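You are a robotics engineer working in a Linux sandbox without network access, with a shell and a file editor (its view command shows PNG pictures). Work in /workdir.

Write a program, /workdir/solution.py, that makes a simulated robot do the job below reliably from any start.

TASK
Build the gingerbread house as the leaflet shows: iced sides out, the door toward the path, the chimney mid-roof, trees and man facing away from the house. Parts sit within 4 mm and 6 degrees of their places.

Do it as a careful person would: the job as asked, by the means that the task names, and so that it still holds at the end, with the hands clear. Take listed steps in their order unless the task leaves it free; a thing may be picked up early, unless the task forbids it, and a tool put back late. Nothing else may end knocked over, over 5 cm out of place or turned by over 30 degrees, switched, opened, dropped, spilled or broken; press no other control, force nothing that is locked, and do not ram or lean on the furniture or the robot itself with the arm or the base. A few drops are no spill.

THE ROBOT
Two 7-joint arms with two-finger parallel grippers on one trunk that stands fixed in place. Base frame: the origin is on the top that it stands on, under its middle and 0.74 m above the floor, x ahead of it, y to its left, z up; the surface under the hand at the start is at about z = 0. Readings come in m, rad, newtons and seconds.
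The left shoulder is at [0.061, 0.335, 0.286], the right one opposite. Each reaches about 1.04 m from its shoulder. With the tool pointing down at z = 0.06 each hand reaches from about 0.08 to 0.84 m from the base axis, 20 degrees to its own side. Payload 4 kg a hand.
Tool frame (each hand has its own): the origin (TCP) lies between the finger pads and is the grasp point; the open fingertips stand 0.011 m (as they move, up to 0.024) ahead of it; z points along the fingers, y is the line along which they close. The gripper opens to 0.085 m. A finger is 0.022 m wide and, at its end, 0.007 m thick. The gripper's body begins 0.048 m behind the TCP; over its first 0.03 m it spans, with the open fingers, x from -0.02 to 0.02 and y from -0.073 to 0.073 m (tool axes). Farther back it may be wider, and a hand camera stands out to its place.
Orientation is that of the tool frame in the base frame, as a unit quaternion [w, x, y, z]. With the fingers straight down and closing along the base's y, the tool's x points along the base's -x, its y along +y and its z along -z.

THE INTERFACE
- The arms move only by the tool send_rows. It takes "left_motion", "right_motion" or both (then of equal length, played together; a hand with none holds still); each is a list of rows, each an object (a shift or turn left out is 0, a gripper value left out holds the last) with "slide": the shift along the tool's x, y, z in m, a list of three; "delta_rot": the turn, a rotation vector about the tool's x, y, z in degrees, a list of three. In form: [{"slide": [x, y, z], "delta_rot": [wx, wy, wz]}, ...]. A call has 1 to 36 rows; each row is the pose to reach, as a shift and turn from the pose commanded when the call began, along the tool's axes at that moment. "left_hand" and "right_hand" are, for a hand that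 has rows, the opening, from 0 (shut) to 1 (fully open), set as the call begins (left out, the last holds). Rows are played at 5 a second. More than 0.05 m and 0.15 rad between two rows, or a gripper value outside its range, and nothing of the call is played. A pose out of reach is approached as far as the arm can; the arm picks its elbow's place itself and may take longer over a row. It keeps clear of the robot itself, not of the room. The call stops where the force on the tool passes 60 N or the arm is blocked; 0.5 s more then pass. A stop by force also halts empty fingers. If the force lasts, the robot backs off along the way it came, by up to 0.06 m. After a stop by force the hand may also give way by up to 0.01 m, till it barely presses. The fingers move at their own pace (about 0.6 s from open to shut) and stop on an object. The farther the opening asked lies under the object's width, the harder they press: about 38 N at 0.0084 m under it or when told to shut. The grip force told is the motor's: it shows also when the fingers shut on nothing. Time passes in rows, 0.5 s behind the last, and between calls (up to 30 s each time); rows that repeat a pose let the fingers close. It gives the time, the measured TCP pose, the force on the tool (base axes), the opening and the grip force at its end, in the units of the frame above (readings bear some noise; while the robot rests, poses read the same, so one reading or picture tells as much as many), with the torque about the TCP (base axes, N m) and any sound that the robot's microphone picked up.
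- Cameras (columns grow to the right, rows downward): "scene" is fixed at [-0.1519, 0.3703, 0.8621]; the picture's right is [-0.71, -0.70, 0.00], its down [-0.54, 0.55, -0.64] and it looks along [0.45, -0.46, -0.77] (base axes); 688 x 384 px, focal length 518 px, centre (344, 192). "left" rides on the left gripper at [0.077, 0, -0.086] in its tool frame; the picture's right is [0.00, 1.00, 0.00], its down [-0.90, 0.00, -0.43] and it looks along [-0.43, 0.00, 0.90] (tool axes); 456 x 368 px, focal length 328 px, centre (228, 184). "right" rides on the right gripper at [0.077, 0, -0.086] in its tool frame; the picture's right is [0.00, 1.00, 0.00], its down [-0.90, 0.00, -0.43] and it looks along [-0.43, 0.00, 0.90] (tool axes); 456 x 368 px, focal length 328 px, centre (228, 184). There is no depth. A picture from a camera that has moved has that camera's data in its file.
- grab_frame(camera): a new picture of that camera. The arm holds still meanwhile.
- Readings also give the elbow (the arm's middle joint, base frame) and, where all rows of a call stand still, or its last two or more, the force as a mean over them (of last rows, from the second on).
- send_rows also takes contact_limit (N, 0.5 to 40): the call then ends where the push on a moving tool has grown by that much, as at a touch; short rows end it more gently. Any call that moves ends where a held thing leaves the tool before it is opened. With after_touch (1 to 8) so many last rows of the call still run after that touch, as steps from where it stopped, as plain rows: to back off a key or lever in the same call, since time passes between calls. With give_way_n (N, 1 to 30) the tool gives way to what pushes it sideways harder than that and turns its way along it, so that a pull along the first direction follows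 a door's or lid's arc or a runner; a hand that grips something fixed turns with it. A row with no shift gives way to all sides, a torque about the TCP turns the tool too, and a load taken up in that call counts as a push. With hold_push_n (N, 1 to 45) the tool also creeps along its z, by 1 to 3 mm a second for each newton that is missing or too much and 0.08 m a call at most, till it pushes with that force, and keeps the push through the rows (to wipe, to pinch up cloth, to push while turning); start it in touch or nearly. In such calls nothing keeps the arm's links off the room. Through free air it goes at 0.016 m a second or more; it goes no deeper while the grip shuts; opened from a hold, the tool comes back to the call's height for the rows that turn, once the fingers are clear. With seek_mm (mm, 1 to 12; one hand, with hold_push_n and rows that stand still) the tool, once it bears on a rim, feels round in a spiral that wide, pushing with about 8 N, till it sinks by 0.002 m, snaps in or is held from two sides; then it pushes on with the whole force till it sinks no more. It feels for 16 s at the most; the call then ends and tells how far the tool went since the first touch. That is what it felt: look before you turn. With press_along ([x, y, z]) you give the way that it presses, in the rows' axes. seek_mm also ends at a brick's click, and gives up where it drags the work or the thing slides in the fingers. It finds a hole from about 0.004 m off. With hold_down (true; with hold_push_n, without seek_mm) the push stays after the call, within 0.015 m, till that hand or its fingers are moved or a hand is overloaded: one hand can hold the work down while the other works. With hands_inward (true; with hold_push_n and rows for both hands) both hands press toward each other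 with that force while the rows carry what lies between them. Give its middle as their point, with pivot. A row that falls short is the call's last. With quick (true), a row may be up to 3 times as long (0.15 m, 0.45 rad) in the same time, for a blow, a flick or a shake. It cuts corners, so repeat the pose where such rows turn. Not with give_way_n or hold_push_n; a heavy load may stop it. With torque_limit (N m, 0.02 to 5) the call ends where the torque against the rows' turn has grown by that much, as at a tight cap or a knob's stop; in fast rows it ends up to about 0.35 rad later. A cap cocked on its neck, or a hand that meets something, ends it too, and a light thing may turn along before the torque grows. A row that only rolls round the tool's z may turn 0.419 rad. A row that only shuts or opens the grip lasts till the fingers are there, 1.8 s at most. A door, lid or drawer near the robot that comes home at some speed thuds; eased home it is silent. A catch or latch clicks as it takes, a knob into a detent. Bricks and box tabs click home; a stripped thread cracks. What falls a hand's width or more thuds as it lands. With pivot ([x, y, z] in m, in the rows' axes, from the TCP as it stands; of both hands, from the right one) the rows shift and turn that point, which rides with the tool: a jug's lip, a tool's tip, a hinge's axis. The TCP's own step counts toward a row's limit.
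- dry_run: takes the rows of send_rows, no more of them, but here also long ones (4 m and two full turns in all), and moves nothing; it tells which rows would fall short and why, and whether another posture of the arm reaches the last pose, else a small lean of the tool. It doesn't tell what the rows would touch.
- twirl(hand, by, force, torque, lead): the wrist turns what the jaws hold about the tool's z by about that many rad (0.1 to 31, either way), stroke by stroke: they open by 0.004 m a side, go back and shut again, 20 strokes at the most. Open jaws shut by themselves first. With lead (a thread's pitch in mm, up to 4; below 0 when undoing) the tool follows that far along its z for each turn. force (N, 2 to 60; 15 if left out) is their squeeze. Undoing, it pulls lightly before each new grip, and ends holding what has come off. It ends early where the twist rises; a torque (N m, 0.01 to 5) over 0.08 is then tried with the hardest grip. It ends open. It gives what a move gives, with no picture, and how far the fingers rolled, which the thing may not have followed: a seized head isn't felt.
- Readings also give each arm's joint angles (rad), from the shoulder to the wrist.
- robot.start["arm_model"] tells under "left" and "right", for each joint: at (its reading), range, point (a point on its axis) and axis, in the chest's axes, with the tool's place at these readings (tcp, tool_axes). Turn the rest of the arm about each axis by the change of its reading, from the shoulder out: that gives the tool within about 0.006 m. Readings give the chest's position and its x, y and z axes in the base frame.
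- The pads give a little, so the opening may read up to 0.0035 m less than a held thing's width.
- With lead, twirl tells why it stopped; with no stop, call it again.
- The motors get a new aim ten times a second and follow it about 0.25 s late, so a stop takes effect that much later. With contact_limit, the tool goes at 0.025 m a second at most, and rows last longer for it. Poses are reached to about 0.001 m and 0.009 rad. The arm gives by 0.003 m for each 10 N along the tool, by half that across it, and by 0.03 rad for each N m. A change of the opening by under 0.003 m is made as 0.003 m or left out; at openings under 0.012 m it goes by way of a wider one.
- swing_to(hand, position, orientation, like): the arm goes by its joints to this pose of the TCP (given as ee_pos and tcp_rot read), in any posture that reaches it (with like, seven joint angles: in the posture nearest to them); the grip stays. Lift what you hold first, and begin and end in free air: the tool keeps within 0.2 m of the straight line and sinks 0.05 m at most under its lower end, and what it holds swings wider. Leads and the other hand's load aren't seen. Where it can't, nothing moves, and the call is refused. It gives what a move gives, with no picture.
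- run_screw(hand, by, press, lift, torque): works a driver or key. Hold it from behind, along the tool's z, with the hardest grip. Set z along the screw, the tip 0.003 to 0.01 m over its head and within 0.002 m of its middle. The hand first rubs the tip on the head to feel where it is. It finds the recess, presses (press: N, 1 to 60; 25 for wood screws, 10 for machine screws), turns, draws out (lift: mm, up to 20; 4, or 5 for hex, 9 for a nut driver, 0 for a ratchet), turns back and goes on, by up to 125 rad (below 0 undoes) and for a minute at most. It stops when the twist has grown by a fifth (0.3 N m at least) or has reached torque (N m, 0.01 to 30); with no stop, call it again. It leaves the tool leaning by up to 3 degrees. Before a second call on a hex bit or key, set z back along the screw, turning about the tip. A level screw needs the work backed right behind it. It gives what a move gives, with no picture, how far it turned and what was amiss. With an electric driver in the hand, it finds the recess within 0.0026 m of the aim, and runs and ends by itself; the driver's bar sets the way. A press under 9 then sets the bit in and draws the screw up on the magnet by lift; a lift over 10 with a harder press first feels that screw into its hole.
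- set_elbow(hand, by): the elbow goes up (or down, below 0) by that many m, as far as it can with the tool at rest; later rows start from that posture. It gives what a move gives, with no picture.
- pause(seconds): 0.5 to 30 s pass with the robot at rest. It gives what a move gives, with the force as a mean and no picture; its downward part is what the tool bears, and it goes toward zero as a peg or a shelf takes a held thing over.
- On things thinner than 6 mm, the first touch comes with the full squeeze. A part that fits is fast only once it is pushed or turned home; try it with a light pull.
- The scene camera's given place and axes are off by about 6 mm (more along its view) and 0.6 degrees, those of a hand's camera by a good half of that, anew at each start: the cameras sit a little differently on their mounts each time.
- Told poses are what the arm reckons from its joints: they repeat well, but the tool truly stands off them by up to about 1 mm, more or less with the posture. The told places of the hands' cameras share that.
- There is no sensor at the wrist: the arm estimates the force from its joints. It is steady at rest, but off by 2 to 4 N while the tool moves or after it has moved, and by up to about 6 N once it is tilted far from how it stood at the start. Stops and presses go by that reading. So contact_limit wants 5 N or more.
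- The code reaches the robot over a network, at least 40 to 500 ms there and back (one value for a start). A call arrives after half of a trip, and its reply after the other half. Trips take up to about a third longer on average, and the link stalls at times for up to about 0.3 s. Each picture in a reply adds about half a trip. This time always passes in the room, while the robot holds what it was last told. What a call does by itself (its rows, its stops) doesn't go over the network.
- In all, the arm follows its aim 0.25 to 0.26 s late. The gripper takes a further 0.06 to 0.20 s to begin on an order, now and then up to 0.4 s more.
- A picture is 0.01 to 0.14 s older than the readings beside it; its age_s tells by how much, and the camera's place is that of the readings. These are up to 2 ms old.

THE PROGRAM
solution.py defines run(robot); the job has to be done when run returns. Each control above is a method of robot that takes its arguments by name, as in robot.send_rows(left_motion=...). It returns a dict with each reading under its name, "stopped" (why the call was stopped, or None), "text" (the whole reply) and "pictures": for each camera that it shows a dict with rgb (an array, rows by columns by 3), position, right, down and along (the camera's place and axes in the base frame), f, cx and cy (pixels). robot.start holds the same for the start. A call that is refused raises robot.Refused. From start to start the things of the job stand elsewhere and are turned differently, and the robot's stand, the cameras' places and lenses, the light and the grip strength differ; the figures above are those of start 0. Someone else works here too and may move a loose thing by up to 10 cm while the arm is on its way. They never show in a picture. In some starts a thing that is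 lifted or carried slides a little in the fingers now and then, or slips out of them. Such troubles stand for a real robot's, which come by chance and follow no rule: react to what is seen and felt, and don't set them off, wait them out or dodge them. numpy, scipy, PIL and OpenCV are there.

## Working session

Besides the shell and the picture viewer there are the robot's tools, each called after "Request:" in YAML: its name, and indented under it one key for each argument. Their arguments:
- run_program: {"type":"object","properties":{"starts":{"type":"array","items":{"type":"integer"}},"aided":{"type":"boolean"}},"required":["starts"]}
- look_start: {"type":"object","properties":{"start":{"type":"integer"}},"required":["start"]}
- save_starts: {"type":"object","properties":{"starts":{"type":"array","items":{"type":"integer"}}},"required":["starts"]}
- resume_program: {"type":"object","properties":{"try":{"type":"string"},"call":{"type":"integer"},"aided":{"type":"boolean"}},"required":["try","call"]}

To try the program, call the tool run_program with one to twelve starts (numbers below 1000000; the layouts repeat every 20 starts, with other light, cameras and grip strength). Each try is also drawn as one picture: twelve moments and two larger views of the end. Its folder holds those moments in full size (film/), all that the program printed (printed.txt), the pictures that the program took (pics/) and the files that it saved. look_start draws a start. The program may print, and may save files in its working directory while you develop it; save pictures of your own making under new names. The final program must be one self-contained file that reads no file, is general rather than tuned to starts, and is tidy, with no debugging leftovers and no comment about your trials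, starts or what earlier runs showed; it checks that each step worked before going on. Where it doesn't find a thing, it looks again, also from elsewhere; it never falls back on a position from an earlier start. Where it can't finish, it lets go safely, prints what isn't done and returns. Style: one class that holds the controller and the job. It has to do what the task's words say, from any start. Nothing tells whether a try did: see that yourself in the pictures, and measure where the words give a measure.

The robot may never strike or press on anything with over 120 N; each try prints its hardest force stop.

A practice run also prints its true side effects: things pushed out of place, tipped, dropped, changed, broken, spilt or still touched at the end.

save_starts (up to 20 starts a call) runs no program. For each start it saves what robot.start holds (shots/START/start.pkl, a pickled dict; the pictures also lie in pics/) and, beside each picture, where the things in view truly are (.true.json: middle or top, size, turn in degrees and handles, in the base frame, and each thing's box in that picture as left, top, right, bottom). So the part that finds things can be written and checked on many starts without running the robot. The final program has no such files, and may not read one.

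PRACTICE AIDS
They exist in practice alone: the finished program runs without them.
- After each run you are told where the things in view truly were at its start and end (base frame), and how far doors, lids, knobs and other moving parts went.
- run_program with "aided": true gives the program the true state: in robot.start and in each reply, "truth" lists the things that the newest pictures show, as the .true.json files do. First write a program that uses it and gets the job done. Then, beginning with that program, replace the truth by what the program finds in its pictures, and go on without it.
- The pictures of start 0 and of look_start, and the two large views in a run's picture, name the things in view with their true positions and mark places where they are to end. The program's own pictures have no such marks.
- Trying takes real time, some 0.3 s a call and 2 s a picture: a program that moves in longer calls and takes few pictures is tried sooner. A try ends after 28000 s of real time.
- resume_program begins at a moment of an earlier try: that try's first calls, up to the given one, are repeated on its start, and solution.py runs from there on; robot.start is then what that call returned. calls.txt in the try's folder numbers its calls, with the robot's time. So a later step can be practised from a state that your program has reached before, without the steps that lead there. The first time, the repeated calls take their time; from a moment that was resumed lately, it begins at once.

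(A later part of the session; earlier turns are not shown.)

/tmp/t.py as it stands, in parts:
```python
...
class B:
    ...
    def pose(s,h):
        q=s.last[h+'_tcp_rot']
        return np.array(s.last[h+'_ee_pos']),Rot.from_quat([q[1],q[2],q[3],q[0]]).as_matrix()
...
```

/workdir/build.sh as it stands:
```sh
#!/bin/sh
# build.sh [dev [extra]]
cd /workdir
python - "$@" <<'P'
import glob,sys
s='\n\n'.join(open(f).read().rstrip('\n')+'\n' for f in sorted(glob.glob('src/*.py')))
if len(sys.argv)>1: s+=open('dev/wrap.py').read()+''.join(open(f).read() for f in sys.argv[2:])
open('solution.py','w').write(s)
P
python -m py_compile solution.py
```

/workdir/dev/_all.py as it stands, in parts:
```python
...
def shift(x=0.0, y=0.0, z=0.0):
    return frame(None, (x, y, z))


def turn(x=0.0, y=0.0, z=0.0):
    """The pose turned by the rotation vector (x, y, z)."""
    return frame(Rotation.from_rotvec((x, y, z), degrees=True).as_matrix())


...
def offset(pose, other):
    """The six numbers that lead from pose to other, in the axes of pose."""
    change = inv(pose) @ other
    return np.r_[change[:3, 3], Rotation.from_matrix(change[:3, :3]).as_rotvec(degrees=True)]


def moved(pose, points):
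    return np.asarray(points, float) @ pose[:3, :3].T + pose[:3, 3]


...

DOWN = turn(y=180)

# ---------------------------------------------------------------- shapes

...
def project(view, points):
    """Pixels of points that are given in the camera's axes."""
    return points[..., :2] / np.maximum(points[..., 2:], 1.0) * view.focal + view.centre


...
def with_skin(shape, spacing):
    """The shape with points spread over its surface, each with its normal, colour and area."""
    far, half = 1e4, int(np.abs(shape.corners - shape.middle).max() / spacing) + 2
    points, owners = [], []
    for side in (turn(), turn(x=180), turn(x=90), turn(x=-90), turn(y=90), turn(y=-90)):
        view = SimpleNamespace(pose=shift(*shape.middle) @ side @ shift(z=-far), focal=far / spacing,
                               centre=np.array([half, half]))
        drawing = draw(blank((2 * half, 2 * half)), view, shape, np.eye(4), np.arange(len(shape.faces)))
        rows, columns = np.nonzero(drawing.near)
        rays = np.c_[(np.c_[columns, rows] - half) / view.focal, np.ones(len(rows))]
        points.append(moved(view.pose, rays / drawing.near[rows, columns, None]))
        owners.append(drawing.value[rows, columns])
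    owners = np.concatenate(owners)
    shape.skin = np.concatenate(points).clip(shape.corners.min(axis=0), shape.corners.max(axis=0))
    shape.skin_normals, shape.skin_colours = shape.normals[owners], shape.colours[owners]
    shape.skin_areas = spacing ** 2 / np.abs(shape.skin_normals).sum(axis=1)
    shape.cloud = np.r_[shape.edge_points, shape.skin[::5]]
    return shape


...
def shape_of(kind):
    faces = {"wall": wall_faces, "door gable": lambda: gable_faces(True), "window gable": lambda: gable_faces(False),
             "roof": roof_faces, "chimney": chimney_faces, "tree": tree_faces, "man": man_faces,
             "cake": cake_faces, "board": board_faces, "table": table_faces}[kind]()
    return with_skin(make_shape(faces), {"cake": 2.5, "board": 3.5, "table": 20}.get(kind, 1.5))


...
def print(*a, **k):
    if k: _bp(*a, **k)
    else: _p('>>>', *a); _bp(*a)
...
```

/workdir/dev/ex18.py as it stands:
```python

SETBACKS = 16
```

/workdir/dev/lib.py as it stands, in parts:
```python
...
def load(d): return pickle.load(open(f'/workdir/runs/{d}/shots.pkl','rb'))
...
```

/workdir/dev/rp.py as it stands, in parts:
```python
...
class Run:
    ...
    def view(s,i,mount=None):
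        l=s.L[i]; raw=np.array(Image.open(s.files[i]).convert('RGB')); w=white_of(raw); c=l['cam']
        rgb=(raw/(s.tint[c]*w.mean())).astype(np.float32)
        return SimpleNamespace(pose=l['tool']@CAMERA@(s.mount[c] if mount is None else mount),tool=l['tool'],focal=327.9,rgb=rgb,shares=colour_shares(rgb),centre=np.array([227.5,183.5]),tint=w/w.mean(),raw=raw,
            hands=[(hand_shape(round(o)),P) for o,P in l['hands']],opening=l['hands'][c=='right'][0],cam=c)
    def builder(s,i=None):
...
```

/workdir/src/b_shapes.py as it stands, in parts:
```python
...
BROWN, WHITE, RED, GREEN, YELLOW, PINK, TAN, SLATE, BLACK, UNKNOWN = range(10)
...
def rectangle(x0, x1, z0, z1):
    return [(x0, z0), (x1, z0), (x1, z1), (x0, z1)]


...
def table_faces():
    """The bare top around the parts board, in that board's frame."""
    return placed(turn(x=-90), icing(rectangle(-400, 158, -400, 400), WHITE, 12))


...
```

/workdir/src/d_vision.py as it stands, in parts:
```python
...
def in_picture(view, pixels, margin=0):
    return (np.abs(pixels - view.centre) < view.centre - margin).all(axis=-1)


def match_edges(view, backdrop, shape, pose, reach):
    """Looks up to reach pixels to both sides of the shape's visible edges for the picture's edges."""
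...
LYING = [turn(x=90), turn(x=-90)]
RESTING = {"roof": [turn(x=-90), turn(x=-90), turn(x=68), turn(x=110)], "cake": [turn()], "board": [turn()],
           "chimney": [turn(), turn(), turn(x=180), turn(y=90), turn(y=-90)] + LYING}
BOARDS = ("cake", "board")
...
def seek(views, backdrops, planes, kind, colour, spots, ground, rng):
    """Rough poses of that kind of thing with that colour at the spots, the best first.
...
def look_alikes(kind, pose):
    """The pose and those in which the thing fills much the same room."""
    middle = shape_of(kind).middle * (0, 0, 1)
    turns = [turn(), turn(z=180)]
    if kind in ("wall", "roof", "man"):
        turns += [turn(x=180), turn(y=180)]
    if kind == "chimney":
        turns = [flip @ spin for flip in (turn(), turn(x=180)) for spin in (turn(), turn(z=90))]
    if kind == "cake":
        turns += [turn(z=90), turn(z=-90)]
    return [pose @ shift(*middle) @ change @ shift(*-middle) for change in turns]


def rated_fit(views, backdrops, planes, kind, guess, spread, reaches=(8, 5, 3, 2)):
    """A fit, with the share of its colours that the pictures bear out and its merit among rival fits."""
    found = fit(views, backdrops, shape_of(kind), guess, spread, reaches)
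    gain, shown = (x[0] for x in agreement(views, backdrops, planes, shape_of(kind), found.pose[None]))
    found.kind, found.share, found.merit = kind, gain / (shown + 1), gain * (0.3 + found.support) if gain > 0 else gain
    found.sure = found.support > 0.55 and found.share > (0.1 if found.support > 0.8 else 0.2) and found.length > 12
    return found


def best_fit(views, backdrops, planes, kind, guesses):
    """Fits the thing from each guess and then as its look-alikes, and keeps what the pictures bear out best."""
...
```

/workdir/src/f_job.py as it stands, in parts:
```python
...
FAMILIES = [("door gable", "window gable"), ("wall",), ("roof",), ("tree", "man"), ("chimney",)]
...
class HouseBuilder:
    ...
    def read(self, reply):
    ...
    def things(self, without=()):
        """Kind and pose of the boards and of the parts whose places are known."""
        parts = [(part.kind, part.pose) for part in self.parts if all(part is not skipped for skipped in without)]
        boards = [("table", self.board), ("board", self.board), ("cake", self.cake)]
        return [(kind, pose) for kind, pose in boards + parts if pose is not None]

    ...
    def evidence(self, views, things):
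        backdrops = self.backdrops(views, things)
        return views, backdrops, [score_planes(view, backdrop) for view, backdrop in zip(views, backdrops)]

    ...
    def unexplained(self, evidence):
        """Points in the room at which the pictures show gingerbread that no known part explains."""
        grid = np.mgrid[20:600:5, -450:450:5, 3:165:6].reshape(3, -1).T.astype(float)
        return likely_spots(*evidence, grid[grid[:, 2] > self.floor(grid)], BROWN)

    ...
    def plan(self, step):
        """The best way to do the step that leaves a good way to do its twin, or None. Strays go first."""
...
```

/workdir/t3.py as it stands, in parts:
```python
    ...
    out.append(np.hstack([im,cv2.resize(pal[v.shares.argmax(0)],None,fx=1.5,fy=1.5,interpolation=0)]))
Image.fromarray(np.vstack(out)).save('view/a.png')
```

```bash
cd /workdir; W=190 ./lg 032_start224 'PLAN|held|STOP|>>>|SURVEY|part chimney|close|fingers|HAND|NOT IN' | awk '/PLAN chimney/{f=1} f' | grep -v -E 'tree|man' | head -50; echo; W=170 ./lg 032_start221 'no hold' 12; echo; W=170 ./lg 032_start226 'no hold' 14
```

```text
[373.6 c189] PLAN chimney [283. -316.3 15.3 69.2 69.4 -69.2] right grasp [-13.4 0. 44.3 0. 150. 0.] w 23.8 cost 1.08 
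[389.7 c197] close chimney [282.4 -315.4 15.3 69.3 69.3 -69.3] 
[395.2 c199] fingers right ask 21.0 w 23.1 F 4.9
[397.9 c202] held L61 chimney [0.4 -0. 0.4 -0.1 -0.5 0.1] sup 0.99 w 23.1 
[404.7 c204] >>> Looking again: the chimney slipped out of the right hand.
[404.7 c204] SURVEY
[460.7 c234] part chimney None 
[507.8 c247] part chimney None 
[570.7 c263] part chimney None 
[570.7 c264] NOT IN REACH right hand would fall short: row 28, 29, 30, 31 (row 28: the arm would meet the robot's body; short by 0.001 m and 1.71 rad; another posture of the arm reaches the 
[616.3 c271] fingers right ask 4.5 w 5.4 F 3.5
[648.1 c290] SURVEY
[702.5 c319] part chimney None 
[749.0 c332] part chimney None 
[812.5 c348] part chimney None 
[867.5 c359] fingers left ask 4.5 w 6.1 F 4.1
[881.5 c369] STOP touch row 12 [[0.5, 0.0, 1.9]]
[891.3 c376] SURVEY
[947.5 c406] part chimney None 
[991.2 c419] part chimney None 
[1052.7 c435] part chimney None 
[1099.4 c443] fingers left ask 4.5 w 6.1 F 4.4
[1113.4 c453] STOP touch row 11 [[-0.6, -0.4, 0.9]]
[1123.4 c460] SURVEY
[1177.9 c489] part chimney None 
[1222.8 c502] part chimney None 
[1284.2 c518] part chimney None 
[1332.7 c526] SURVEY
[1385.9 c554] part chimney None 
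[1430.1 c567] part chimney None 
[1491.8 c583] part chimney None 
[1530.3 c586] >>> Not in place: chimney.

[290.6 c128] miss seat 0.13 [-0. -0.4 -0. -0.1 -0.1 0.1]
[300.4 c132] joints left [389. 22. 184.] 0.67 0.46 -0.13 1.69 0.07 1.00 -0.76 | 0.75 0.46 0.00 1.68 -0.00 1.00 -0.69
[300.4 c133] cake [0.2 0. 0. 0. 0. 0.] sup 0.81 len 767 
[300.4 c133] refit L44 window gable [0.3 0.8 -0.4 0.3 0. -0.2] sup 0.94 share 0.74 len 261 
[300.4 c133] miss check 0.19 [0.5 0.1 -0.4 0.3 -0.1 -0.1]
[300.4 c133] PLAN roof [356.1 -165.6 15. -67.5 71.9 -71.9] right grasp [0. -28.8 34. -90. -0. -0.] w 18.6 cost 2.42 
[308.4 c134] joints left [270. 500. 300.] -0.48 -0.07 0.19 1.96 0.02 1.26 1.54 | -0.69 -0.07 0.00 1.95 0.00 1.26 1.56
[308.4 c134] parked left -0.48 -0.07 0.19 1.96 0.02 1.26 1.54
[318.9 c139] joints right [390. -168. 114.] 0.52 0.42 0.09 2.05 -0.06 0.67 -2.03 | 0.45 0.42 0.00 2.05 -0.00 0.67 -2.09
[318.9 c140] refit L45 roof [0.2 -0.4 -0.1 -0.2 -0.3 -0.1] sup 0.99 share 0.75 len 470 
[318.9 c140] refit L45 roof [-0. -0.1 -0. -0. 0. 0.] sup 0.99 share 0.75 len 469 
[318.9 c140] close roof [356. -165.8 15.1 -67.7 71.8 -71.7] 
[341.3 c151] >>> Looking again: the right hand got no hold on the roof.

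[409.2 c196] STOP touch row 13 [[-0.1, -0.7, -0.5]]
[409.2 c197] held L57 roof [0.1 0.7 -0.6 1. 0.4 0.] sup 0.97 w 18.4 
[409.2 c197] miss seat 0.29 [-0. -0.5 0.8 0.1 -0.2 -0.]
[417.9 c201] joints left [349. 44. 201.] 0.82 0.35 0.06 1.80 -0.02 1.00 -2.32 | 0.78 0.35 0.00 1.80 -0.00 1.00 -2.34
[417.9 c202] cake [-0. 0.4 0. 0. 0. -0.] sup 0.86 len 638 
[417.9 c202] refit L59 roof [-0.7 -0.9 -0.7 -0.7 0.4 0.6] sup 0.98 share 0.78 len 840 
[417.9 c202] miss check 0.28 [0. -0.9 0.2 -0.6 0.1 0.6]
[417.9 c202] PLAN chimney [438.7 -298.5 12.8 1.5 -0. 62.] right grasp [0. 0. 43.2 0. 180. 0.] w 23.8 cost 0.10 
[425.2 c204] joints left [270. 500. 300.] -0.34 -0.08 0.32 1.96 0.03 1.26 1.53 | -0.69 -0.07 0.00 1.95 -0.00 1.26 1.56
[426.9 c205] parked left -0.62 -0.07 0.06 1.95 0.00 1.26 1.56
[437.2 c210] joints right [440. -301. 126.] 0.19 0.43 0.18 1.99 -0.14 0.75 -1.98 | 0.06 0.43 0.00 1.98 -0.03 0.75 -2.09
[437.2 c211] refit L60 chimney [-0.7 -0.8 0.1 -0.9 0.4 0.8] sup 0.96 share 0.50 len 60 
[437.2 c211] refit L60 chimney [0.3 -0.1 0.1 -0. -0. 0.] sup 0.96 share 0.50 len 60 
[437.2 c211] close chimney [439.2 -299.4 12.1 0. -0. 62.7] 
[457.8 c222] >>> Looking again: the right hand got no hold on the chimney.
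```

View /workdir/runs/032_start224/film.png

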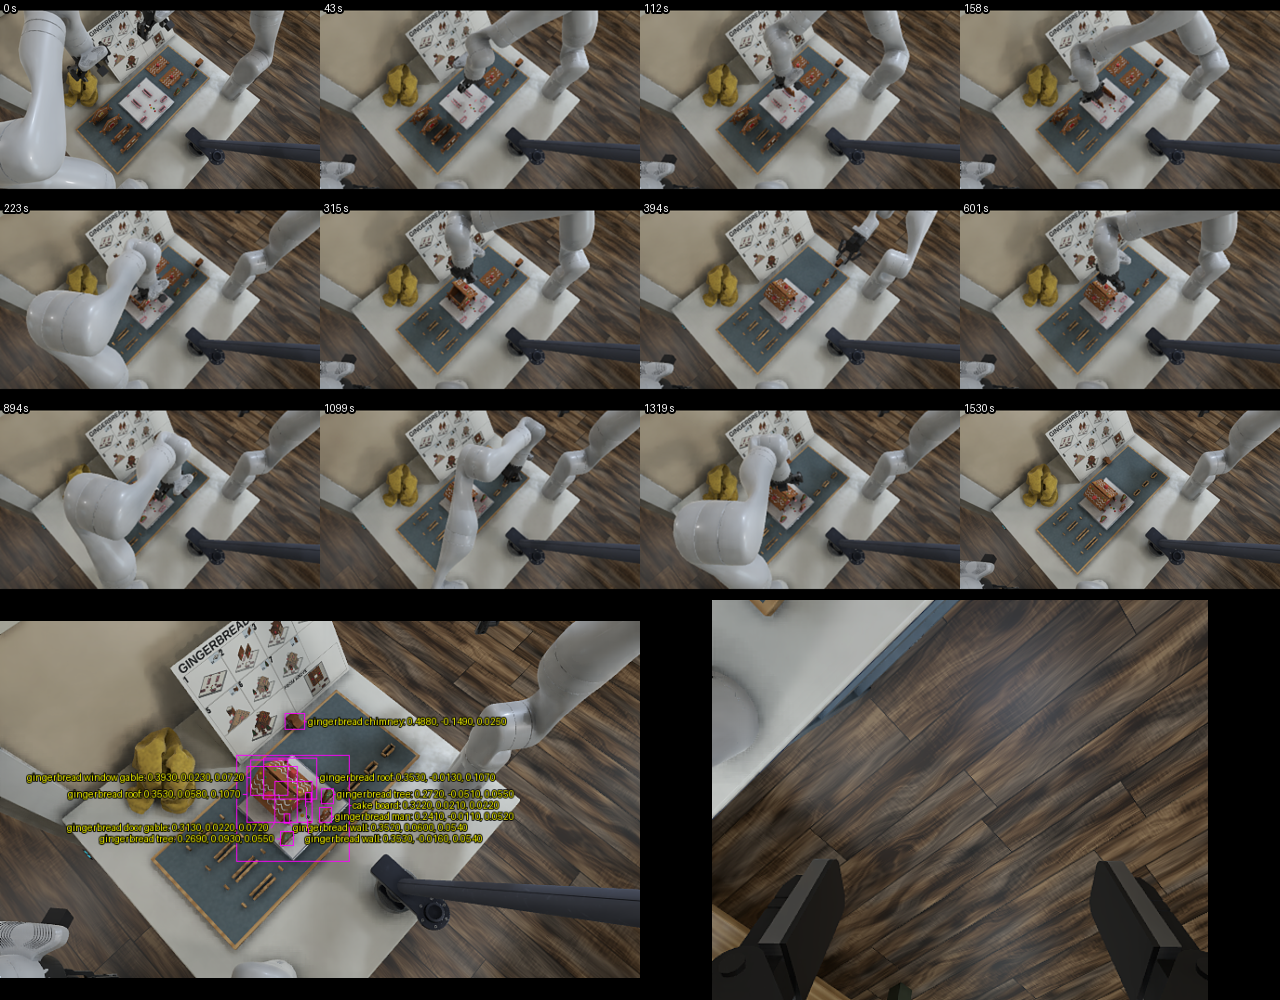

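```bash
cd /workdir && cat > dev/crop_at.py <<'E'
from dev.rp import *
import sys
R=Run(sys.argv[1]); P=np.array([float(x) for x in sys.argv[2].split(',')]); a,b=int(sys.argv[3]),int(sys.argv[4])
tiles=[]
for i in range(a,b):
    v=R.view(i); q=moved(inv(v.pose),P); px=project(v,q)
    if q[2]>20 and in_picture(v,px,15):
        r=int(60*v.focal/q[2]); im=cv2.getRectSubPix(bgr(v),(2*r,2*r),tuple(map(float,px))); im=cv2.resize(im,(240,240),interpolation=cv2.INTER_CUBIC)
        cv2.putText(im,f'{i} {v.cam[0]} d{q[2]:.0f}',(3,14),0,.5,(0,255,255),1); tiles.append(im)
while len(tiles)%5: tiles.append(np.zeros((240,240,3),np.uint8))
cv2.imwrite('view/a.png',np.vstack([np.hstack(tiles[i:i+5]) for i in range(0,len(tiles),5)]))
E
./py dev/crop_at.py 032_start224 488,-149,25 62 84; W=170 ./lg 032_start224 'find board|calibrate' | head -3
```

```text
[23.0 c11] calibrate left True sup 0.93 [2. 3. -5.9 -0.3 -0.3 0.3] 
[52.5 c26] calibrate right True sup 0.95 [-1.7 0.2 0.5 0.2 -0.4 -0.2] 
[60.9 c32] find board [327.9 22.1 12. 0. 0. 0.9] sup 0.56 
```

View /workdir/view/a.png

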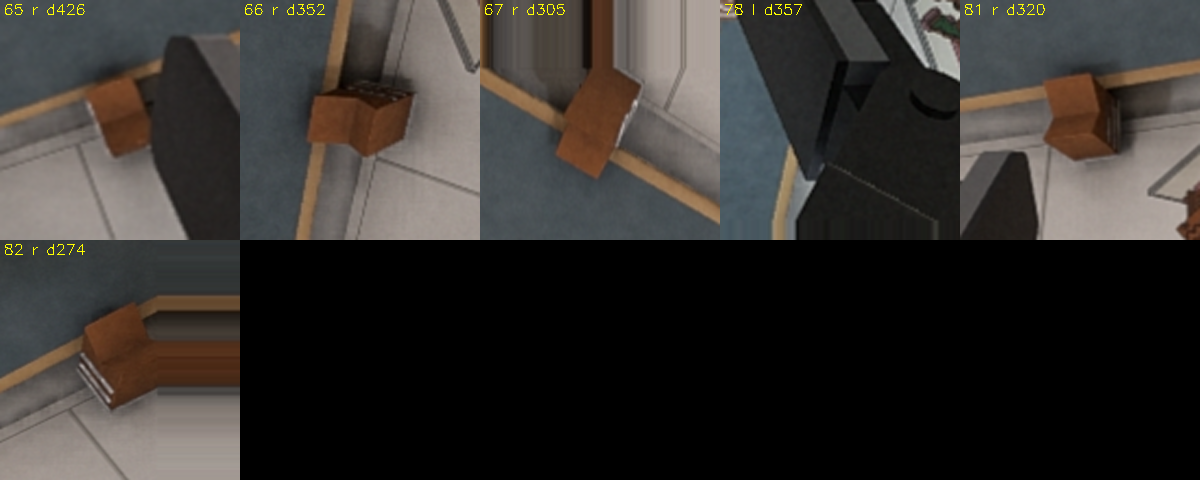

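```bash
cd /workdir && cat > dev/t_gut.py <<'E'
from dev.rp import *
import json
R=Run('032_start224'); b=R.builder(84)
idx=[i for i in range(62,85)]
print([ (i,R.L[i]['cam'][0]) for i in idx], [p.kind for p in b.parts if p.pose is None])
T=json.load(open(glob.glob('shots/4/**/*scene.true.json',recursive=True)[0])); T=T['things'] if isinstance(T,dict) else T
print([t for t in T if t['name']=='leaflet'])
for sel in (idx[:12],idx):
    views=[R.view(i) for i in sel]
    ev=b.evidence(views,b.things()); spots=b.unexplained(ev)
    near=norm(spots-(488,-149,25),axis=1)<35
    print(len(spots),near.sum())
    far=spots[~near]
    if len(far): print('others',np.unique((far/40).round()*40,axis=0)[:12].tolist())
    for sp in (spots,spots[near]):
        for k in range(2):
            g=seek(*ev,'chimney',BROWN,sp,partial(b.ground,inset=5),b.rng)
            if g:
                f=best_fit(*ev,'chimney',g); print(moved(f.pose,shape_of('chimney').middle).round(),six(f.pose)[3:].round(),'sup %.2f share %.2f len %d merit %d'%(f.support,f.share,f.length,f.merit),f.sure)
E
./py dev/t_gut.py
```

```text
[(62, 'r'), (63, 'r'), (64, 'r'), (65, 'r'), (66, 'r'), (67, 'r'), (68, 'l'), (69, 'l'), (70, 'l'), (71, 'l'), (72, 'l'), (73, 'l'), (74, 'l'), (75, 'l'), (76, 'l'), (77, 'l'), (78, 'l'), (79, 'r'), (80, 'r'), (81, 'r'), (82, 'r'), (83, 'r'), (84, 'r')] ['chimney']
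[{'name': 'leaflet', 'centre': [0.6, -0.175, 0.133], 'size': [0.42, 0.193, 0.265], 'yaw': -90.0, 'tilt': 0, 'foot_top_z': [0.0, 0.265], 'box': [238, 80, 351, 205]}]
138 103
others [[160.0, 80.0, 0.0], [200.0, 80.0, 0.0], [240.0, 160.0, 0.0], [240.0, 160.0, 40.0], [240.0, 200.0, 40.0], [240.0, 240.0, 40.0], [280.0, 200.0, 40.0], [280.0, 240.0, 40.0], [320.0, 160.0, 40.0], [320.0, 200.0, 40.0], [360.0, 200.0, 40.0], [360.0, 240.0, 40.0]]
[ 479. -160.   29.] [ 36.  30. -73.] sup 0.32 share 0.32 len 200 merit 1170 False
[ 489. -149.   27.] [-1. 55. -1.] sup 0.47 share 0.33 len 184 merit 1383 False
[ 483. -138.   19.] [-64. -67. -99.] sup 0.27 share 0.29 len 194 merit 1072 False
[ 488. -149.   27.] [-1. 54. -1.] sup 0.48 share 0.32 len 188 merit 1333 False
254 125
others [[160.0, 80.0, 0.0], [160.0, 120.0, 0.0], [200.0, 40.0, 0.0], [200.0, 40.0, 40.0], [200.0, 80.0, 0.0], [200.0, 80.0, 40.0], [200.0, 120.0, 0.0], [200.0, 120.0, 40.0], [240.0, -160.0, 0.0], [240.0, -160.0, 40.0], [240.0, -120.0, 40.0], [240.0, -80.0, 40.0]]
[ 481. -137.   23.] [-57.  46.  52.] sup 0.29 share 0.30 len 355 merit 1764 False
[ 481. -137.   23.] [-57.  46.  52.] sup 0.30 share 0.29 len 354 merit 1772 False
[ 480. -136.   25.] [-55.  32.  55.] sup 0.27 share 0.28 len 414 merit 1566 False
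[ 481. -137.   23.] [ -50.  -64. -103.] sup 0.30 share 0.30 len 351 merit 1796 False
```

```bash
cd /workdir && cat > dev/t_gut2.py <<'E'
from dev.rp import *
R=Run('032_start224'); b=R.builder(84)
idx=[65,66,67,81,82]; views=[R.view(i) for i in idx]; ev=b.evidence(views,b.things()); S=shape_of('chimney')
rows=[]
for ang in (54,126,144,36):
    g=shift(488,-149,26)@turn(y=ang)@shift(*-S.middle)
    f=rated_fit(*ev,'chimney',g,(6,6,6,8,8,8),(8,5,3,2)); print(ang,moved(f.pose,S.middle).round(),six(f.pose)[3:].round(),'sup %.2f share %.2f len %d merit %d'%(f.support,f.share,f.length,f.merit))
    if ang in (54,126):
      tiles=[]
      for v,bd in zip(views,ev[1]):
        q=moved(inv(v.pose),(488,-149,25)); px=project(v,q); r=int(40*v.focal/q[2]); k=240/(2*r)
        im=cv2.resize(cv2.getRectSubPix(bgr(v),(2*r,2*r),tuple(map(float,px))),(240,240),interpolation=cv2.INTER_CUBIC)
        m=match_edges(v,bd,S,f.pose,2)
        if m:
            pp=(project(v,moved(inv(v.pose)@f.pose,m.points))-px)*k+119.5
            for p,gd in zip(pp,m.good): cv2.circle(im,tuple(int(x) for x in p),1,(0,255,0) if gd>.5 else (0,0,255),-1)
        tiles.append(im)
      rows.append(np.hstack(tiles))
cv2.imwrite('view/a.png',np.vstack(rows))
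E
./py dev/t_gut2.py
```

```text
54 [ 489. -148.   27.] [-0. 54.  1.] sup 0.43 share 0.29 len 257 merit 1411
126 [ 488. -148.   24.] [ -1. 130.   1.] sup 0.71 share 0.31 len 255 merit 1502
144 [ 488. -148.   24.] [ -1. 131.   1.] sup 0.68 share 0.31 len 259 merit 1456
36 [ 490. -149.   27.] [ 1. 47. -1.] sup 0.40 share 0.28 len 268 merit 1356
```

View /workdir/view/a.png

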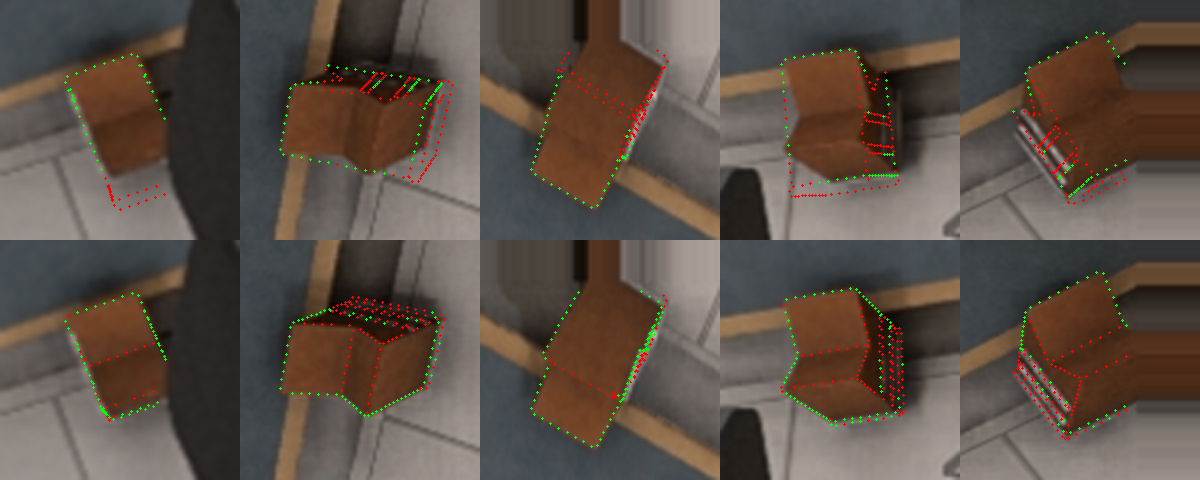

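```bash
cd /workdir && cat > e12.py <<'E'
from dev.ed import *
sub(D,'''        turns = [flip @ spin for flip in (turn(), turn(x=180)) for spin in (turn(), turn(z=90))]
''','''        turns = [side @ spin for side, spin in product(SIDES, (turn(), turn(z=90)))]
''')
sub(C,'''    for side in (turn(), turn(x=180), turn(x=90), turn(x=-90), turn(y=90), turn(y=-90)):
''','''    for side in SIDES:
''')
sub(A,'''DOWN = turn(y=180)
''','''DOWN = turn(y=180)
SIDES = [turn(), turn(x=180), turn(x=90), turn(x=-90), turn(y=90), turn(y=-90)]
''')
sub(D,'''           "chimney": [turn(), turn(), turn(x=180), turn(y=90), turn(y=-90)] + LYING}''','''           "chimney": [turn()] + SIDES}''')
sub(B,"rectangle(-400, 158, -400, 400)","rectangle(-400, 195, -400, 400)")
E
./py e12.py && ./build.sh dev dev/ex18.py && ./py dev/t_gut.py | grep -v -E 'others|leaflet'; W=120 ./lg 032_start221 'part roof|PLAN roof|close roof'; W=120 ./lg 032_start226 'part chim|PLAN chim|close chim'; cat dev/ex15.py
```

```text
[(62, 'r'), (63, 'r'), (64, 'r'), (65, 'r'), (66, 'r'), (67, 'r'), (68, 'l'), (69, 'l'), (70, 'l'), (71, 'l'), (72, 'l'), (73, 'l'), (74, 'l'), (75, 'l'), (76, 'l'), (77, 'l'), (78, 'l'), (79, 'r'), (80, 'r'), (81, 'r'), (82, 'r'), (83, 'r'), (84, 'r')] ['chimney']
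404 318
[ 489. -149.   26.] [ 0. 56. -1.] sup 0.56 share 0.60 len 159 merit 2771 True
[ 488. -148.   21.] [-1. 67. -0.] sup 0.52 share 0.62 len 158 merit 2829 False
[ 489. -149.   27.] [-0. 54. -2.] sup 0.56 share 0.58 len 162 merit 2718 True
[ 488. -148.   24.] [-164.   -1.  -75.] sup 0.80 share 0.65 len 170 merit 2707 True
586 355
[ 489. -148.   24.] [ -1. 131.   1.] sup 0.76 share 0.62 len 328 merit 4458 True
[ 489. -148.   24.] [-163.   -1.  -75.] sup 0.75 share 0.62 len 345 merit 4335 True
[ 489. -148.   24.] [ -1. 130.   1.] sup 0.75 share 0.62 len 336 merit 4398 True
[ 489. -148.   26.] [ 84.   0. 159.] sup 0.51 share 0.59 len 303 merit 4295 False
[69.1 c32] part roof [317.1 -140.8 15. -60.5 -81.4 81.4] 
[69.1 c32] part roof [356.1 -165.6 15. -67.5 71.9 -71.9] 
[300.4 c133] PLAN roof [356.1 -165.6 15. -67.5 71.9 -71.9] right grasp [0. -28.8 34. -90. -0. -0.] w 18.6 cost 2.42 
[318.9 c140] close roof [356. -165.8 15.1 -67.7 71.8 -71.7] 
[409.5 c182] part roof [317. -140.9 15. -60.5 -81.4 81.4] 
[409.5 c182] part roof [352.2 -194.7 15. -66.9 72.9 -72.9] 
[409.5 c182] PLAN roof [352.2 -194.7 15. -66.9 72.9 -72.9] right grasp [0. -28.8 34. -90. -0. -0.] w 18.6 cost 2.43 
[438.8 c189] close roof [352. -194.7 15.1 -67.1 72.6 -72.6] 
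[476.0 c208] PLAN roof [317. -140.9 15. -60.5 -81.4 81.4] left grasp [0. -28.8 34. 0. 127.3 127.3] w 18.6 cost 1.36 
[498.0 c217] close roof [317.4 -141.1 15. -60.6 -81.4 81.3] 
[67.8 c35] part chimney [438.7 -298.5 12.8 1.5 -0. 62.] 
[417.9 c202] PLAN chimney [438.7 -298.5 12.8 1.5 -0. 62.] right grasp [0. 0. 43.2 0. 180. 0.] w 23.8 cost 0.10 
[437.2 c211] close chimney [439.2 -299.4 12.1 0. -0. 62.7] 
[521.7 c254] part chimney [441.3 -209. 12.5 1. 0.6 -114.2] 
[521.7 c254] PLAN chimney [441.3 -209. 12.5 1. 0.6 -114.2] right grasp [0. 0. 43.2 180. 0. 0.] w 23.8 cost 0.10 
[547.4 c262] close chimney [441.2 -209.4 12.7 0.4 0.2 -113.7] 

SETBACKS = 8
def _prelude(b):
    _D.rng = np.random.default_rng(int(abs(b.hands[0].pose[0, 3]) * 100))
    _D.drops = [int(_D.rng.integers(0, 2)), int(_D.rng.integers(2, 4)), int(_D.rng.integers(4, 7)), int(_D.rng.integers(7, 10))]
    _D.drops = [int(x) for x in _D.rng.choice(_D.drops, 3, replace=False)]
    _p('DROPS', _D.drops)
_pick0 = HouseBuilder.pick
def _pick(s, hand, part):
    index = sum(bool(x.part) for x in s.steps); r = _D.rng
    if index not in _D.drops: return _pick0(s, hand, part)
    _D.drops.remove(index)
    s.grip(hand, part); grasp = hand.grasp
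    s.move(hand, shift(z=r.uniform(15, 60)) @ hand.pose, 6)
    if r.random() < 0.5:
        s.move(hand, shift(z=max(s.lifts(s.bulk(hand), [hand.pose])[0], 10)) @ hand.pose, 25)
        to = hand.pose.copy(); to[:2, 3] += r.uniform(0.1, 0.5) * (s.cake - hand.pose)[:2, 3]
        s.move(hand, to @ turn(z=r.uniform(-40, 40)))
    s.move(hand, hand.pose @ turn(x=r.uniform(-8, 8)))
    _p('INDUCED DROP', part.kind, _six(part.pose))
    load, hand.load = hand.load, None
    s.set_fingers(hand, grasp.opening + 10); hand.load = load
    raise s.dropped(hand)
HouseBuilder.pick = _pick
```

```bash
cd /workdir && ls -t dev | head -40 | tr '\n' ' '; grep -l "search_parts\|take_stock" dev/*.py | tr '\n' ' '; grep -l "INDUCED" runs/*/log.txt | tr '\n' ' '; grep -c "slipped out" runs/0[123]*/log.txt | grep -v ':0' | tr '\n' ' '
```

```text
t_gut2.py t_gut.py crop_at.py _all.py t_reach.py t_rng.py t_gap.py slipstat.py fake.py wrap.py ex20.py ex19.py ex18.py ex17.py why.py ex15.py ex16.py near.py rp.py t35.py t29.py t34.py t21.py t33.py sh.py t32.py t31.py t30.py ed.py t28.py t27.py t19.py t25.py t26.py t24.py t23.py t22.py t20.py ex14.py t18.py dev/_all.py dev/ex20.py dev/t30.py dev/t32.py dev/t35.py dev/wrap.py runs/019_start100/log.txt runs/019_start101/log.txt runs/019_start103/log.txt runs/019_start105/log.txt runs/019_start106/log.txt runs/019_start107/log.txt runs/018_start55/log.txt:1 runs/018_start62/log.txt:1 runs/019_start100/log.txt:3 runs/019_start101/log.txt:2 runs/019_start103/log.txt:3 runs/019_start105/log.txt:5 runs/019_start106/log.txt:2 runs/019_start107/log.txt:3 runs/021_start101/log.txt:1 runs/022_start105/log.txt:4 runs/025_start204/log.txt:1 runs/030_start217/log.txt:1 runs/032_start224/log.txt:1 
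```

```bash
cd /workdir && cat dev/t35.py; echo ------; cat dev/t32.py; echo -----; cat dev/lib.py | head -40
```

```text
from dev.rp import *
_bf=best_fit
def best_fit_(v,b,p,kind,g):
    f=_bf(v,b,p,kind,g)
    print('     %s %s sup %.2f share %.2f len %d merit %d'%(kind,six(f.pose),f.support,f.share,f.length,f.merit),f.sure)
    return f
HouseBuilder.search_parts.__globals__['best_fit']=best_fit_
R=Run(sys.argv[1]); a,z=map(int,sys.argv[2].split('-')); views=[R.view(i) for i in range(a,z+1)]; b=R.builder(z)
for p in b.parts:
    if p.kind in sys.argv[3:]: p.pose=None
b.tick_off(); t0=time.time(); b.take_stock(views); print('%.0f s'%(time.time()-t0))
for p in b.parts: print(p.kind,six(p.pose))
print([(t['name'],t['centre'],t.get('yaw'),t.get('tilt')) for i in range(a,z+1) for t in R.L[i]['truth'] or [] if t['name'].split()[-1] in sys.argv[3:]][:2])
------
from dev.rp import *
R=Run('016_start34'); n=int(sys.argv[1]); idx=list(range(1,n)); views=[R.view(i) for i in idx]; b=R.builder(); T=dict(R.L[24]['things']); b.cake=T['cake']; b.board=T['board']
import os
if not os.path.exists('/tmp/p34.pkl'):
    b.take_stock(views[:12]); pickle.dump([(p.kind,p.pose) for p in b.parts],open('/tmp/p34.pkl','wb'))
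for p,(k,P) in zip(b.parts,pickle.load(open('/tmp/p34.pkl','rb'))): p.kind=k; p.pose=None if k=='chimney' else P
ev=b.evidence(views,b.things()); sh=shape_of('chimney'); sp=b.unexplained(ev); print(len(sp),(norm(sp-(420,-341,15),axis=1)<30).sum())
for _ in range(8):
    G=seek(*ev,'chimney',BROWN,sp,partial(b.ground,inset=5),b.rng); f=best_fit(*ev,'chimney',G)
    print(six(f.pose),'%.2f %.2f %d'%(f.support,f.share,f.merit),agreement(*ev,sh,np.array(G))[0].round(),[g[:3,2].round(1) for g in G])
P=nudge(np.array([423.78,-321.13,14.65,76.83,63.64,-76.87])); print(P[:3,2]); 
for c in (130,2000): print(agreement(*ev,sh,np.array([P]+G),c))
for d in (-6,-3,3,6): print(d,[agreement(*ev,sh,np.array([shift(*np.eye(3)[k]*d)@P]),130)[0].round() for k in range(3)])
print(b.ground(moved(P,sh.corners),5).max(), moved(P,sh.corners).min(0),moved(P,sh.corners).max(0)); s=sp[norm(sp-(420,-341,15),axis=1)<40]; print(s.min(0),s.max(0),s.mean(0))
-----
import glob,pickle,time,sys
exec(''.join(open(f).read() for f in sorted(glob.glob('/workdir/src/*.py'))))
from dev.mont import mont
CAMT=frame(np.array([[0,1,0],[-0.9028,0,-0.4301],[-0.4301,0,0.9028]]).T,(76.8,0,-86.1))
PAL=np.array([(30,80,150),(240,240,240),(30,30,220),(40,170,40),(30,210,230),(190,150,240),(110,170,200),(110,90,60),(0,0,0),(128,0,128)],np.uint8)
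def load(d): return pickle.load(open(f'/workdir/runs/{d}/shots.pkl','rb'))
def told(pic): return frame(Rotation.from_matrix(np.c_[pic['right'],pic['down'],pic['along']]).as_matrix(),np.array(pic['position'])*1000)
def tpose(t):
    n=t['name'].replace('gingerbread ',''); c=np.array(t['centre'])*1000; R=turn(z=t['yaw'])
    if n=='cake board': return 'cake',shift(c[0],c[1],22)@R
    if n=='parts board': return 'board',shift(c[0],c[1],12)@R@turn(z=90)
    if t.get('tilt',1) : return n,None
    if n=='roof': return n,shift(c[0],c[1],t['foot_top_z'][0]*1000+3)@R@shift(0,-36,0)@turn(x=-90)
    return n,shift(c[0],c[1],t['foot_top_z'][0]*1000)@R
KINDS=['wall','door gable','window gable','roof','chimney','tree','man','cake']
RUNS=['010_start%d'%i for i in (22,24,25,26,27,28,29,30)]+['009_start1','009_start3','006_start0']
def save(ims,cols=4,sc=1,lab=None): cv2.imwrite('/workdir/view/a.png',mont(ims,cols,sc,lab))
def mkview(s,mount=np.eye(4),white=None):
    p=s['pic']; w=white_of(p['rgb']) if white is None else white
    rgb=(p['rgb']/w).astype(np.float32); T=told(p)
    return SimpleNamespace(pose=T@mount,told=T,tool=T@inv(CAMT),focal=p['f'],centre=np.array([p['cx']-.5,p['cy']-.5]),rgb=rgb,shares=colour_shares(rgb),opening=s.get('w',0.085)*1000,raw=p['rgb'])
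def backdrop(v,things):
    d=draw(blank(v.rgb.shape[:2]),v,hand_shape(round(v.opening)),v.tool)
    for sh,P in things: draw(d,v,sh,P)
    return d
def overlay(v,bd,shape,pose,sc=2,im=None):
    if im is None: im=cv2.resize((255*(v.raw[...,::-1]/255)**.8).astype(np.uint8),None,fx=sc,fy=sc,interpolation=cv2.INTER_CUBIC)
    m=match_edges(v,bd,shape,pose,2)
    if m is None: return im
    r,_=edge_misses(v,m,pose); px=project(v,moved(inv(v.pose)@pose,m.points))
    for p,g,e,a in zip(px,m.good,r,m.alike):
        cv2.circle(im,tuple(np.rint(((p+.5)*sc-.5)*8).astype(int)),6,((255,255,0) if a else (0,255,0)) if g>0 and abs(e)<1.5 else ((255,0,255) if a else (0,0,255)),-1,shift=3)
    return im
def truths(S):
    things={}
    for s in S:
        for t in s['truth'] or []:
            if 'yaw' in t:
                n,P=tpose(t)
                if n in KINDS+['board'] and P is not None: things[n,tuple(t['centre'])]=P
```

```bash
cd /workdir && cat > dev/t_merit.py <<'E'
from dev.rp import *
import re
half=int(sys.argv[1]); out=[]
runs=[d.split('/')[-1] for d in sorted(glob.glob('runs/019*')+glob.glob('runs/022*')+glob.glob('runs/025*')+glob.glob('runs/030*')+glob.glob('runs/032*'))]
for name in runs[half::2]:
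    try: R=Run(name)
    except Exception as e: print('skip',name); continue
    log=open(R.d+'/log.txt').read().split('\n'); start=None; seen=[]
    for n,l in enumerate(log):
        m=re.match(r'\[ *[\d.]+ c(\d+)',l)
        if not m: continue
        c=int(m[1])
        if l.endswith('SURVEY'): start=c
        if '] done' in l and start is not None:
            idx=[i for i,x in enumerate(R.L) if start<x['call']<=c]; start=None
            if not idx or idx[-1]+1>=len(R.L) or len(R.tint)<2: continue
            b=R.builder(idx[-1]+1); views=[R.view(i) for i in idx]
            for part in b.parts:
                if part.pose is None or any(s.part is part for s in b.steps) or any(k==part.kind and norm(offset(P,part.pose))<8 for k,P in seen): continue
                seen.append((part.kind,part.pose)); ev=b.evidence(views,b.things([part])); fam=next(f for f in FAMILIES if part.kind in f); rec=[]
                for kind in fam:
                    for g in look_alikes(kind,part.pose):
                        f=rated_fit(*ev,kind,g,(6,6,6,8,8,8),(5,3,2))
                        same=kind==part.kind and min(norm(offset(f.pose,part.pose@t)[3:]) for t in ([turn(),turn(z=180)] if kind=='chimney' else [turn()]))<25
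                        gain=f.merit/(.3+f.support) if f.merit>0 else f.merit
                        rec.append((same,gain,f.support,f.share,f.length))
                out.append((name,idx[0],part.kind,np.array(rec)))
    pickle.dump(out,open(f'/tmp/merit{half}.pkl','wb'))
E
(timeout 1500 ./py dev/t_merit.py 0 > /tmp/m0.txt 2>&1 & timeout 1500 ./py dev/t_merit.py 1 > /tmp/m1.txt 2>&1; wait); tail -3 /tmp/m0.txt /tmp/m1.txt
```

```text
tail: option used in invalid context -- 3
```

```bash
cd /workdir && cat /tmp/m0.txt /tmp/m1.txt | tail -n 5; cat > dev/t_merit2.py <<'E'
import pickle,numpy as np,collections
D=pickle.load(open('/tmp/merit0.pkl','rb'))+pickle.load(open('/tmp/merit1.pkl','rb')); print(len(D))
F={'old':lambda g,s,h:g*(.3+s),'s':lambda g,s,h:g*s,'s2':lambda g,s,h:g*s*s,'s3':lambda g,s,h:g*s**3,'share s':lambda g,s,h:h*s}
for n,f in F.items():
    r=collections.defaultdict(list); bad=[]
    for name,i,k,a in D:
        m=f(a[:,1],a[:,2],a[:,3]); same=a[:,0]>0
        if not same.any() or same.all(): continue
        q=m[~same].max()/m[same].max(); r[k].append(q)
        if q>1: bad.append((name[-8:],i,k,round(q,2)))
    print(n,{k:(round(float(np.median(v)),2),round(float(np.percentile(v,90)),2)) for k,v in r.items()},'\n    ',[(a,b,c,float(d)) for a,b,c,d in bad])
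E
python dev/t_merit2.py
```

```text
385
old {'wall': (0.8, 0.84), 'door gable': (0.65, 0.72), 'window gable': (0.68, 0.72), 'roof': (0.57, 0.6), 'chimney': (0.38, 0.51), 'tree': (0.42, 0.46), 'man': (0.7, 0.78)} 
     [('start106', 53, 'window gable', 1.01), ('start105', 0, 'window gable', 1.01), ('start107', 81, 'roof', 2.03), ('start107', 111, 'roof', 1.88)]
s {'wall': (0.75, 0.81), 'door gable': (0.62, 0.7), 'window gable': (0.66, 0.7), 'roof': (0.56, 0.6), 'chimney': (0.3, 0.46), 'tree': (0.34, 0.39), 'man': (0.64, 0.73)} 
     [('start106', 53, 'window gable', 1.01), ('start105', 0, 'window gable', 1.04), ('start107', 81, 'roof', 1.65), ('start107', 111, 'roof', 1.54)]
s2 {'wall': (0.61, 0.7), 'door gable': (0.53, 0.62), 'window gable': (0.58, 0.65), 'roof': (0.55, 0.59), 'chimney': (0.16, 0.35), 'tree': (0.18, 0.23), 'man': (0.47, 0.58)} 
     [('start106', 53, 'window gable', 1.01), ('start105', 0, 'window gable', 1.13)]
s3 {'wall': (0.49, 0.6), 'door gable': (0.45, 0.58), 'window gable': (0.52, 0.61), 'roof': (0.53, 0.59), 'chimney': (0.09, 0.27), 'tree': (0.1, 0.14), 'man': (0.34, 0.46)} 
     [('start106', 53, 'window gable', 1.01), ('start105', 0, 'window gable', 1.23)]
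share s {'wall': (0.74, 0.8), 'door gable': (0.62, 0.7), 'window gable': (0.66, 0.7), 'roof': (0.65, 0.69), 'chimney': (0.3, 0.52), 'tree': (0.36, 0.41), 'man': (0.64, 0.73)} 
     [('start106', 53, 'window gable', 1.0), ('start105', 0, 'window gable', 1.04), ('start107', 81, 'roof', 1.71), ('start107', 111, 'roof', 1.58)]
```

```bash
cd /workdir && python - <<'E'
import pickle,numpy as np
np.set_printoptions(precision=2,suppress=True)
D=pickle.load(open('/tmp/merit0.pkl','rb'))+pickle.load(open('/tmp/merit1.pkl','rb'))
for name,i,k,a in D:
    if 'gable' in k and ((name[-3:],i) in (('106',53),('105',0))): print(name,i,k); print(a)
E
W=130 ./lg 022_start105 'part .*gable' | head -4;  W=130 ./lg 019_start105 'part .*gable' | head -4
```

```text
019_start106 53 window gable
[[    0.   50586.46     0.91     0.93   925.41]
 [    0.   24847.03     0.4      0.46  2143.34]
 [    1.   50243.22     0.91     0.92   925.41]
 [    0.   31543.37     0.42     0.58  2043.  ]]
022_start105 0 window gable
[[   0.   6549.57    0.68    0.37  622.95]
 [   0.   8711.92    0.83    0.5   334.74]
 [   1.   9147.51    0.77    0.52  574.77]
 [   0.   8644.96    0.83    0.5   334.31]]
019_start105 0 door gable
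[[    1.   10591.7      0.86     0.74   588.23]
 [    0.    6166.18     0.69     0.43   437.31]
 [    0.    7653.67     0.7      0.54   551.51]
 [    0.    6498.17     0.7      0.46   410.04]]
019_start105 0 window gable
[[    0.    7105.04     0.74     0.47   571.81]
 [    0.    7676.37     0.78     0.51   391.55]
 [    1.   10331.11     0.91     0.69   523.84]
 [    0.    7676.66     0.78     0.51   392.07]]
[579.9 c33] part door gable [362. 198.8 18.9 -41.3 42.3 -83.9] ERR [0. -1.1 -0.4] yaw -91.2/-91.0 tilt 54
[579.9 c33] part window gable [434.5 197. 12.8 -9.1 8.8 -90.9] ERR [0.2 -1. -0.4] yaw -91.2/-91.0 tilt 11
[695.5 c70] part door gable [363.6 199.6 21.4 -45.7 40.2 -78.9] ERR [-0.5 -1.5 -0.6] yaw -85.5/-85.0 tilt 56
[695.5 c70] part window gable [434.1 196.7 14.1 -11.9 11.7 -90.6] ERR [-0.1 -1.3 -0.8] yaw -91.1/-91.0 tilt 15
[72.8 c31] part door gable [365.3 198.3 11.7 0. -0.2 -91.2] ERR [0.2 -1.7 -0.5] yaw -91.2/-91.0 tilt 0
[72.8 c31] part window gable [435.3 196.7 11.5 0.1 -0.1 -91.2] ERR [0.2 -1.2 -0.7] yaw -91.2/-91.0 tilt 0
[228.4 c85] part door gable [365.3 198.2 11.6 0. -0.2 -91.2] ERR [0.2 -1.7 -0.6] yaw -91.2/-91.0 tilt 0
[228.4 c85] part window gable [435.4 196.9 11.5 0.3 -0.1 -91.2] ERR [0.1 -1.2 -0.7] yaw -91.2/-91.0 tilt 0
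```

```bash
cd /workdir && cat > e13.py <<'E'
from dev.ed import *
sub(D,'''    found.kind, found.share, found.merit = kind, gain / (shown + 1), gain * (0.3 + found.support) if gain > 0 else gain
''','''    found.kind, found.share, found.merit = kind, gain / (shown + 1), gain * found.support ** 2 if gain > 0 else gain
''')
E
./py e13.py && ./build.sh dev dev/ex18.py && ./py dev/t_gut.py | grep -v -E 'others|leaflet|\(62' ; cat > dev/t_gut3.py <<'E'
from dev.rp import *
R=Run('032_start224'); b=R.builder(84); S=shape_of('chimney')
p=next(p for p in b.parts if p.pose is None); p.pose=shift(488.5,-148,24)@turn(y=130)@shift(*-S.middle)
t=time.time(); w=b.plan(b.steps[6]); print(w and (w.hand.name,six(w.grasp.pose),w.cost,w.two_hands,w.push, six(p.pose@w.grasp.pose)),time.time()-t)
E
./py dev/t_gut3.py; grep -n "" runs/032_start224/calls.txt | sed -n 203,207p | cut -c1-150
```

```text
404 318
[ 488. -148.   24.] [ -1. 132.   0.] sup 0.74 share 0.65 len 184 merit 1359 True
[ 488. -148.   22.] [-158.   -3.   87.] sup 0.59 share 0.55 len 188 merit 1111 True
[ 488. -148.   25.] [ -1. 131.  -0.] sup 0.76 share 0.65 len 185 merit 1442 True
[ 488. -148.   24.] [-164.   -1.  -75.] sup 0.80 share 0.65 len 170 merit 1574 True
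586 355
[ 489. -148.   24.] [-163.   -1.  -75.] sup 0.72 share 0.62 len 349 merit 2150 True
[ 489. -148.   24.] [-163.   -1.  -75.] sup 0.75 share 0.62 len 345 merit 2328 True
[ 489. -148.   24.] [ -1. 130.   1.] sup 0.75 share 0.62 len 336 merit 2349 True
[ 489. -148.   24.] [-163.   -1.  -75.] sup 0.74 share 0.62 len 345 merit 2238 True
('right', array([-16.86,   0.  ,  -8.06,  46.59,   0.  , 173.87]), np.float64(13.02728592947555), True, None, array([ 476.97, -148.  ,   55.69,  177.27,    0.  ,   31.26])) 23.828235387802124
203:203 402.9 s send_rows
204:204 404.7 s send_rows
205:205 406.7 s send_rows
206:206 411.4 s send_rows
207:207 411.4 s grab_frame
```

Request:
resume_program:
  try: "032_start224"
  call: 204
  aided: true

```text
start 224: the program ran to its end; ended at 2033 s after 681 calls; force stops 0; side effects: none; picture: runs/033_start224/film.png
truly, at the start (base frame, m): cake board middle [0.322, 0.021, 0.022], turned -89.0 degrees; gingerbread wall middle [0.23, 0.21, 0.044], turned -89.0 degrees; gingerbread wall middle [0.29, 0.211, 0.044], turned -89.0 degrees; gingerbread door gable middle [0.355, 0.217, 0.062], turned -89.0 degrees; gingerbread window gable middle [0.425, 0.218, 0.062], turned -89.0 degrees; gingerbread roof middle [0.329, -0.169, 0.023], turned -89.0 degrees; gingerbread roof middle [0.429, -0.167, 0.023], turned -89.0 degrees; gingerbread chimney middle [0.282, -0.337, 0.015], turned 90.0 degrees; gingerbread tree middle [0.25, -0.125, 0.045], turned -89.0 degrees; gingerbread man middle [0.251, -0.192, 0.042], turned -89.0 degrees; gingerbread tree middle [0.252, -0.26, 0.045], turned -89.0 degrees; leaflet middle [0.6, -0.175, 0.133], turned -90.0 degrees; yellow t-shirt middle [0.624, 0.186, 0.035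], its own corners (two of the hem, then the upper outer ends) [[0.648, 0.126, 0.001], [0.601, 0.177, 0.001], [0.635, 0.292, 0.001], [0.663, 0.211, 0.001]], the middle of its top edge [0.645, 0.202, 0.077], 17% lying open; parts board middle [0.327, 0.021, 0.011], turned -89.0 degrees
truly, at the end (base frame, m): cake board middle [0.323, 0.021, 0.022], turned -89.0 degrees; gingerbread wall middle [0.352, 0.06, 0.054], turned -179.0 degrees; gingerbread wall middle [0.353, -0.016, 0.054], turned 1.0 degrees; gingerbread door gable middle [0.313, 0.022, 0.072], turned -89.0 degrees; gingerbread window gable middle [0.393, 0.023, 0.072], turned 91.0 degrees; gingerbread roof middle [0.354, 0.058, 0.107], turned -179.0 degrees; gingerbread roof middle [0.353, -0.013, 0.107], turned 1.0 degrees; gingerbread chimney middle [0.488, -0.149, 0.025], turned 1.0 degrees; gingerbread tree middle [0.269, 0.093, 0.055], turned -89.0 degrees; gingerbread man middle [0.241, -0.011, 0.052], turned -89.0 degrees; gingerbread tree middle [0.271, -0.052, 0.055], turned -89.0 degrees
Looking again: the cake board is not to be made out.
Looking again: the cake board is not to be made out.
Looking again: the cake board is not to be made out.
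Looking again: the cake board is not to be made out.
Looking again: the cake board is not to be made out.
Looking again: the cake board is not to be made out.
Looking again: the cake board is not to be made out.
Looking again: the cake board is not to be made out.
Looking again: the cake board is not to be made out.
Looking again: the cake board is not to be made out.
Looking again: the cake board is not to be made out.
Looking again: the tree is not in its place.
Not in place: wall, chimney.
```

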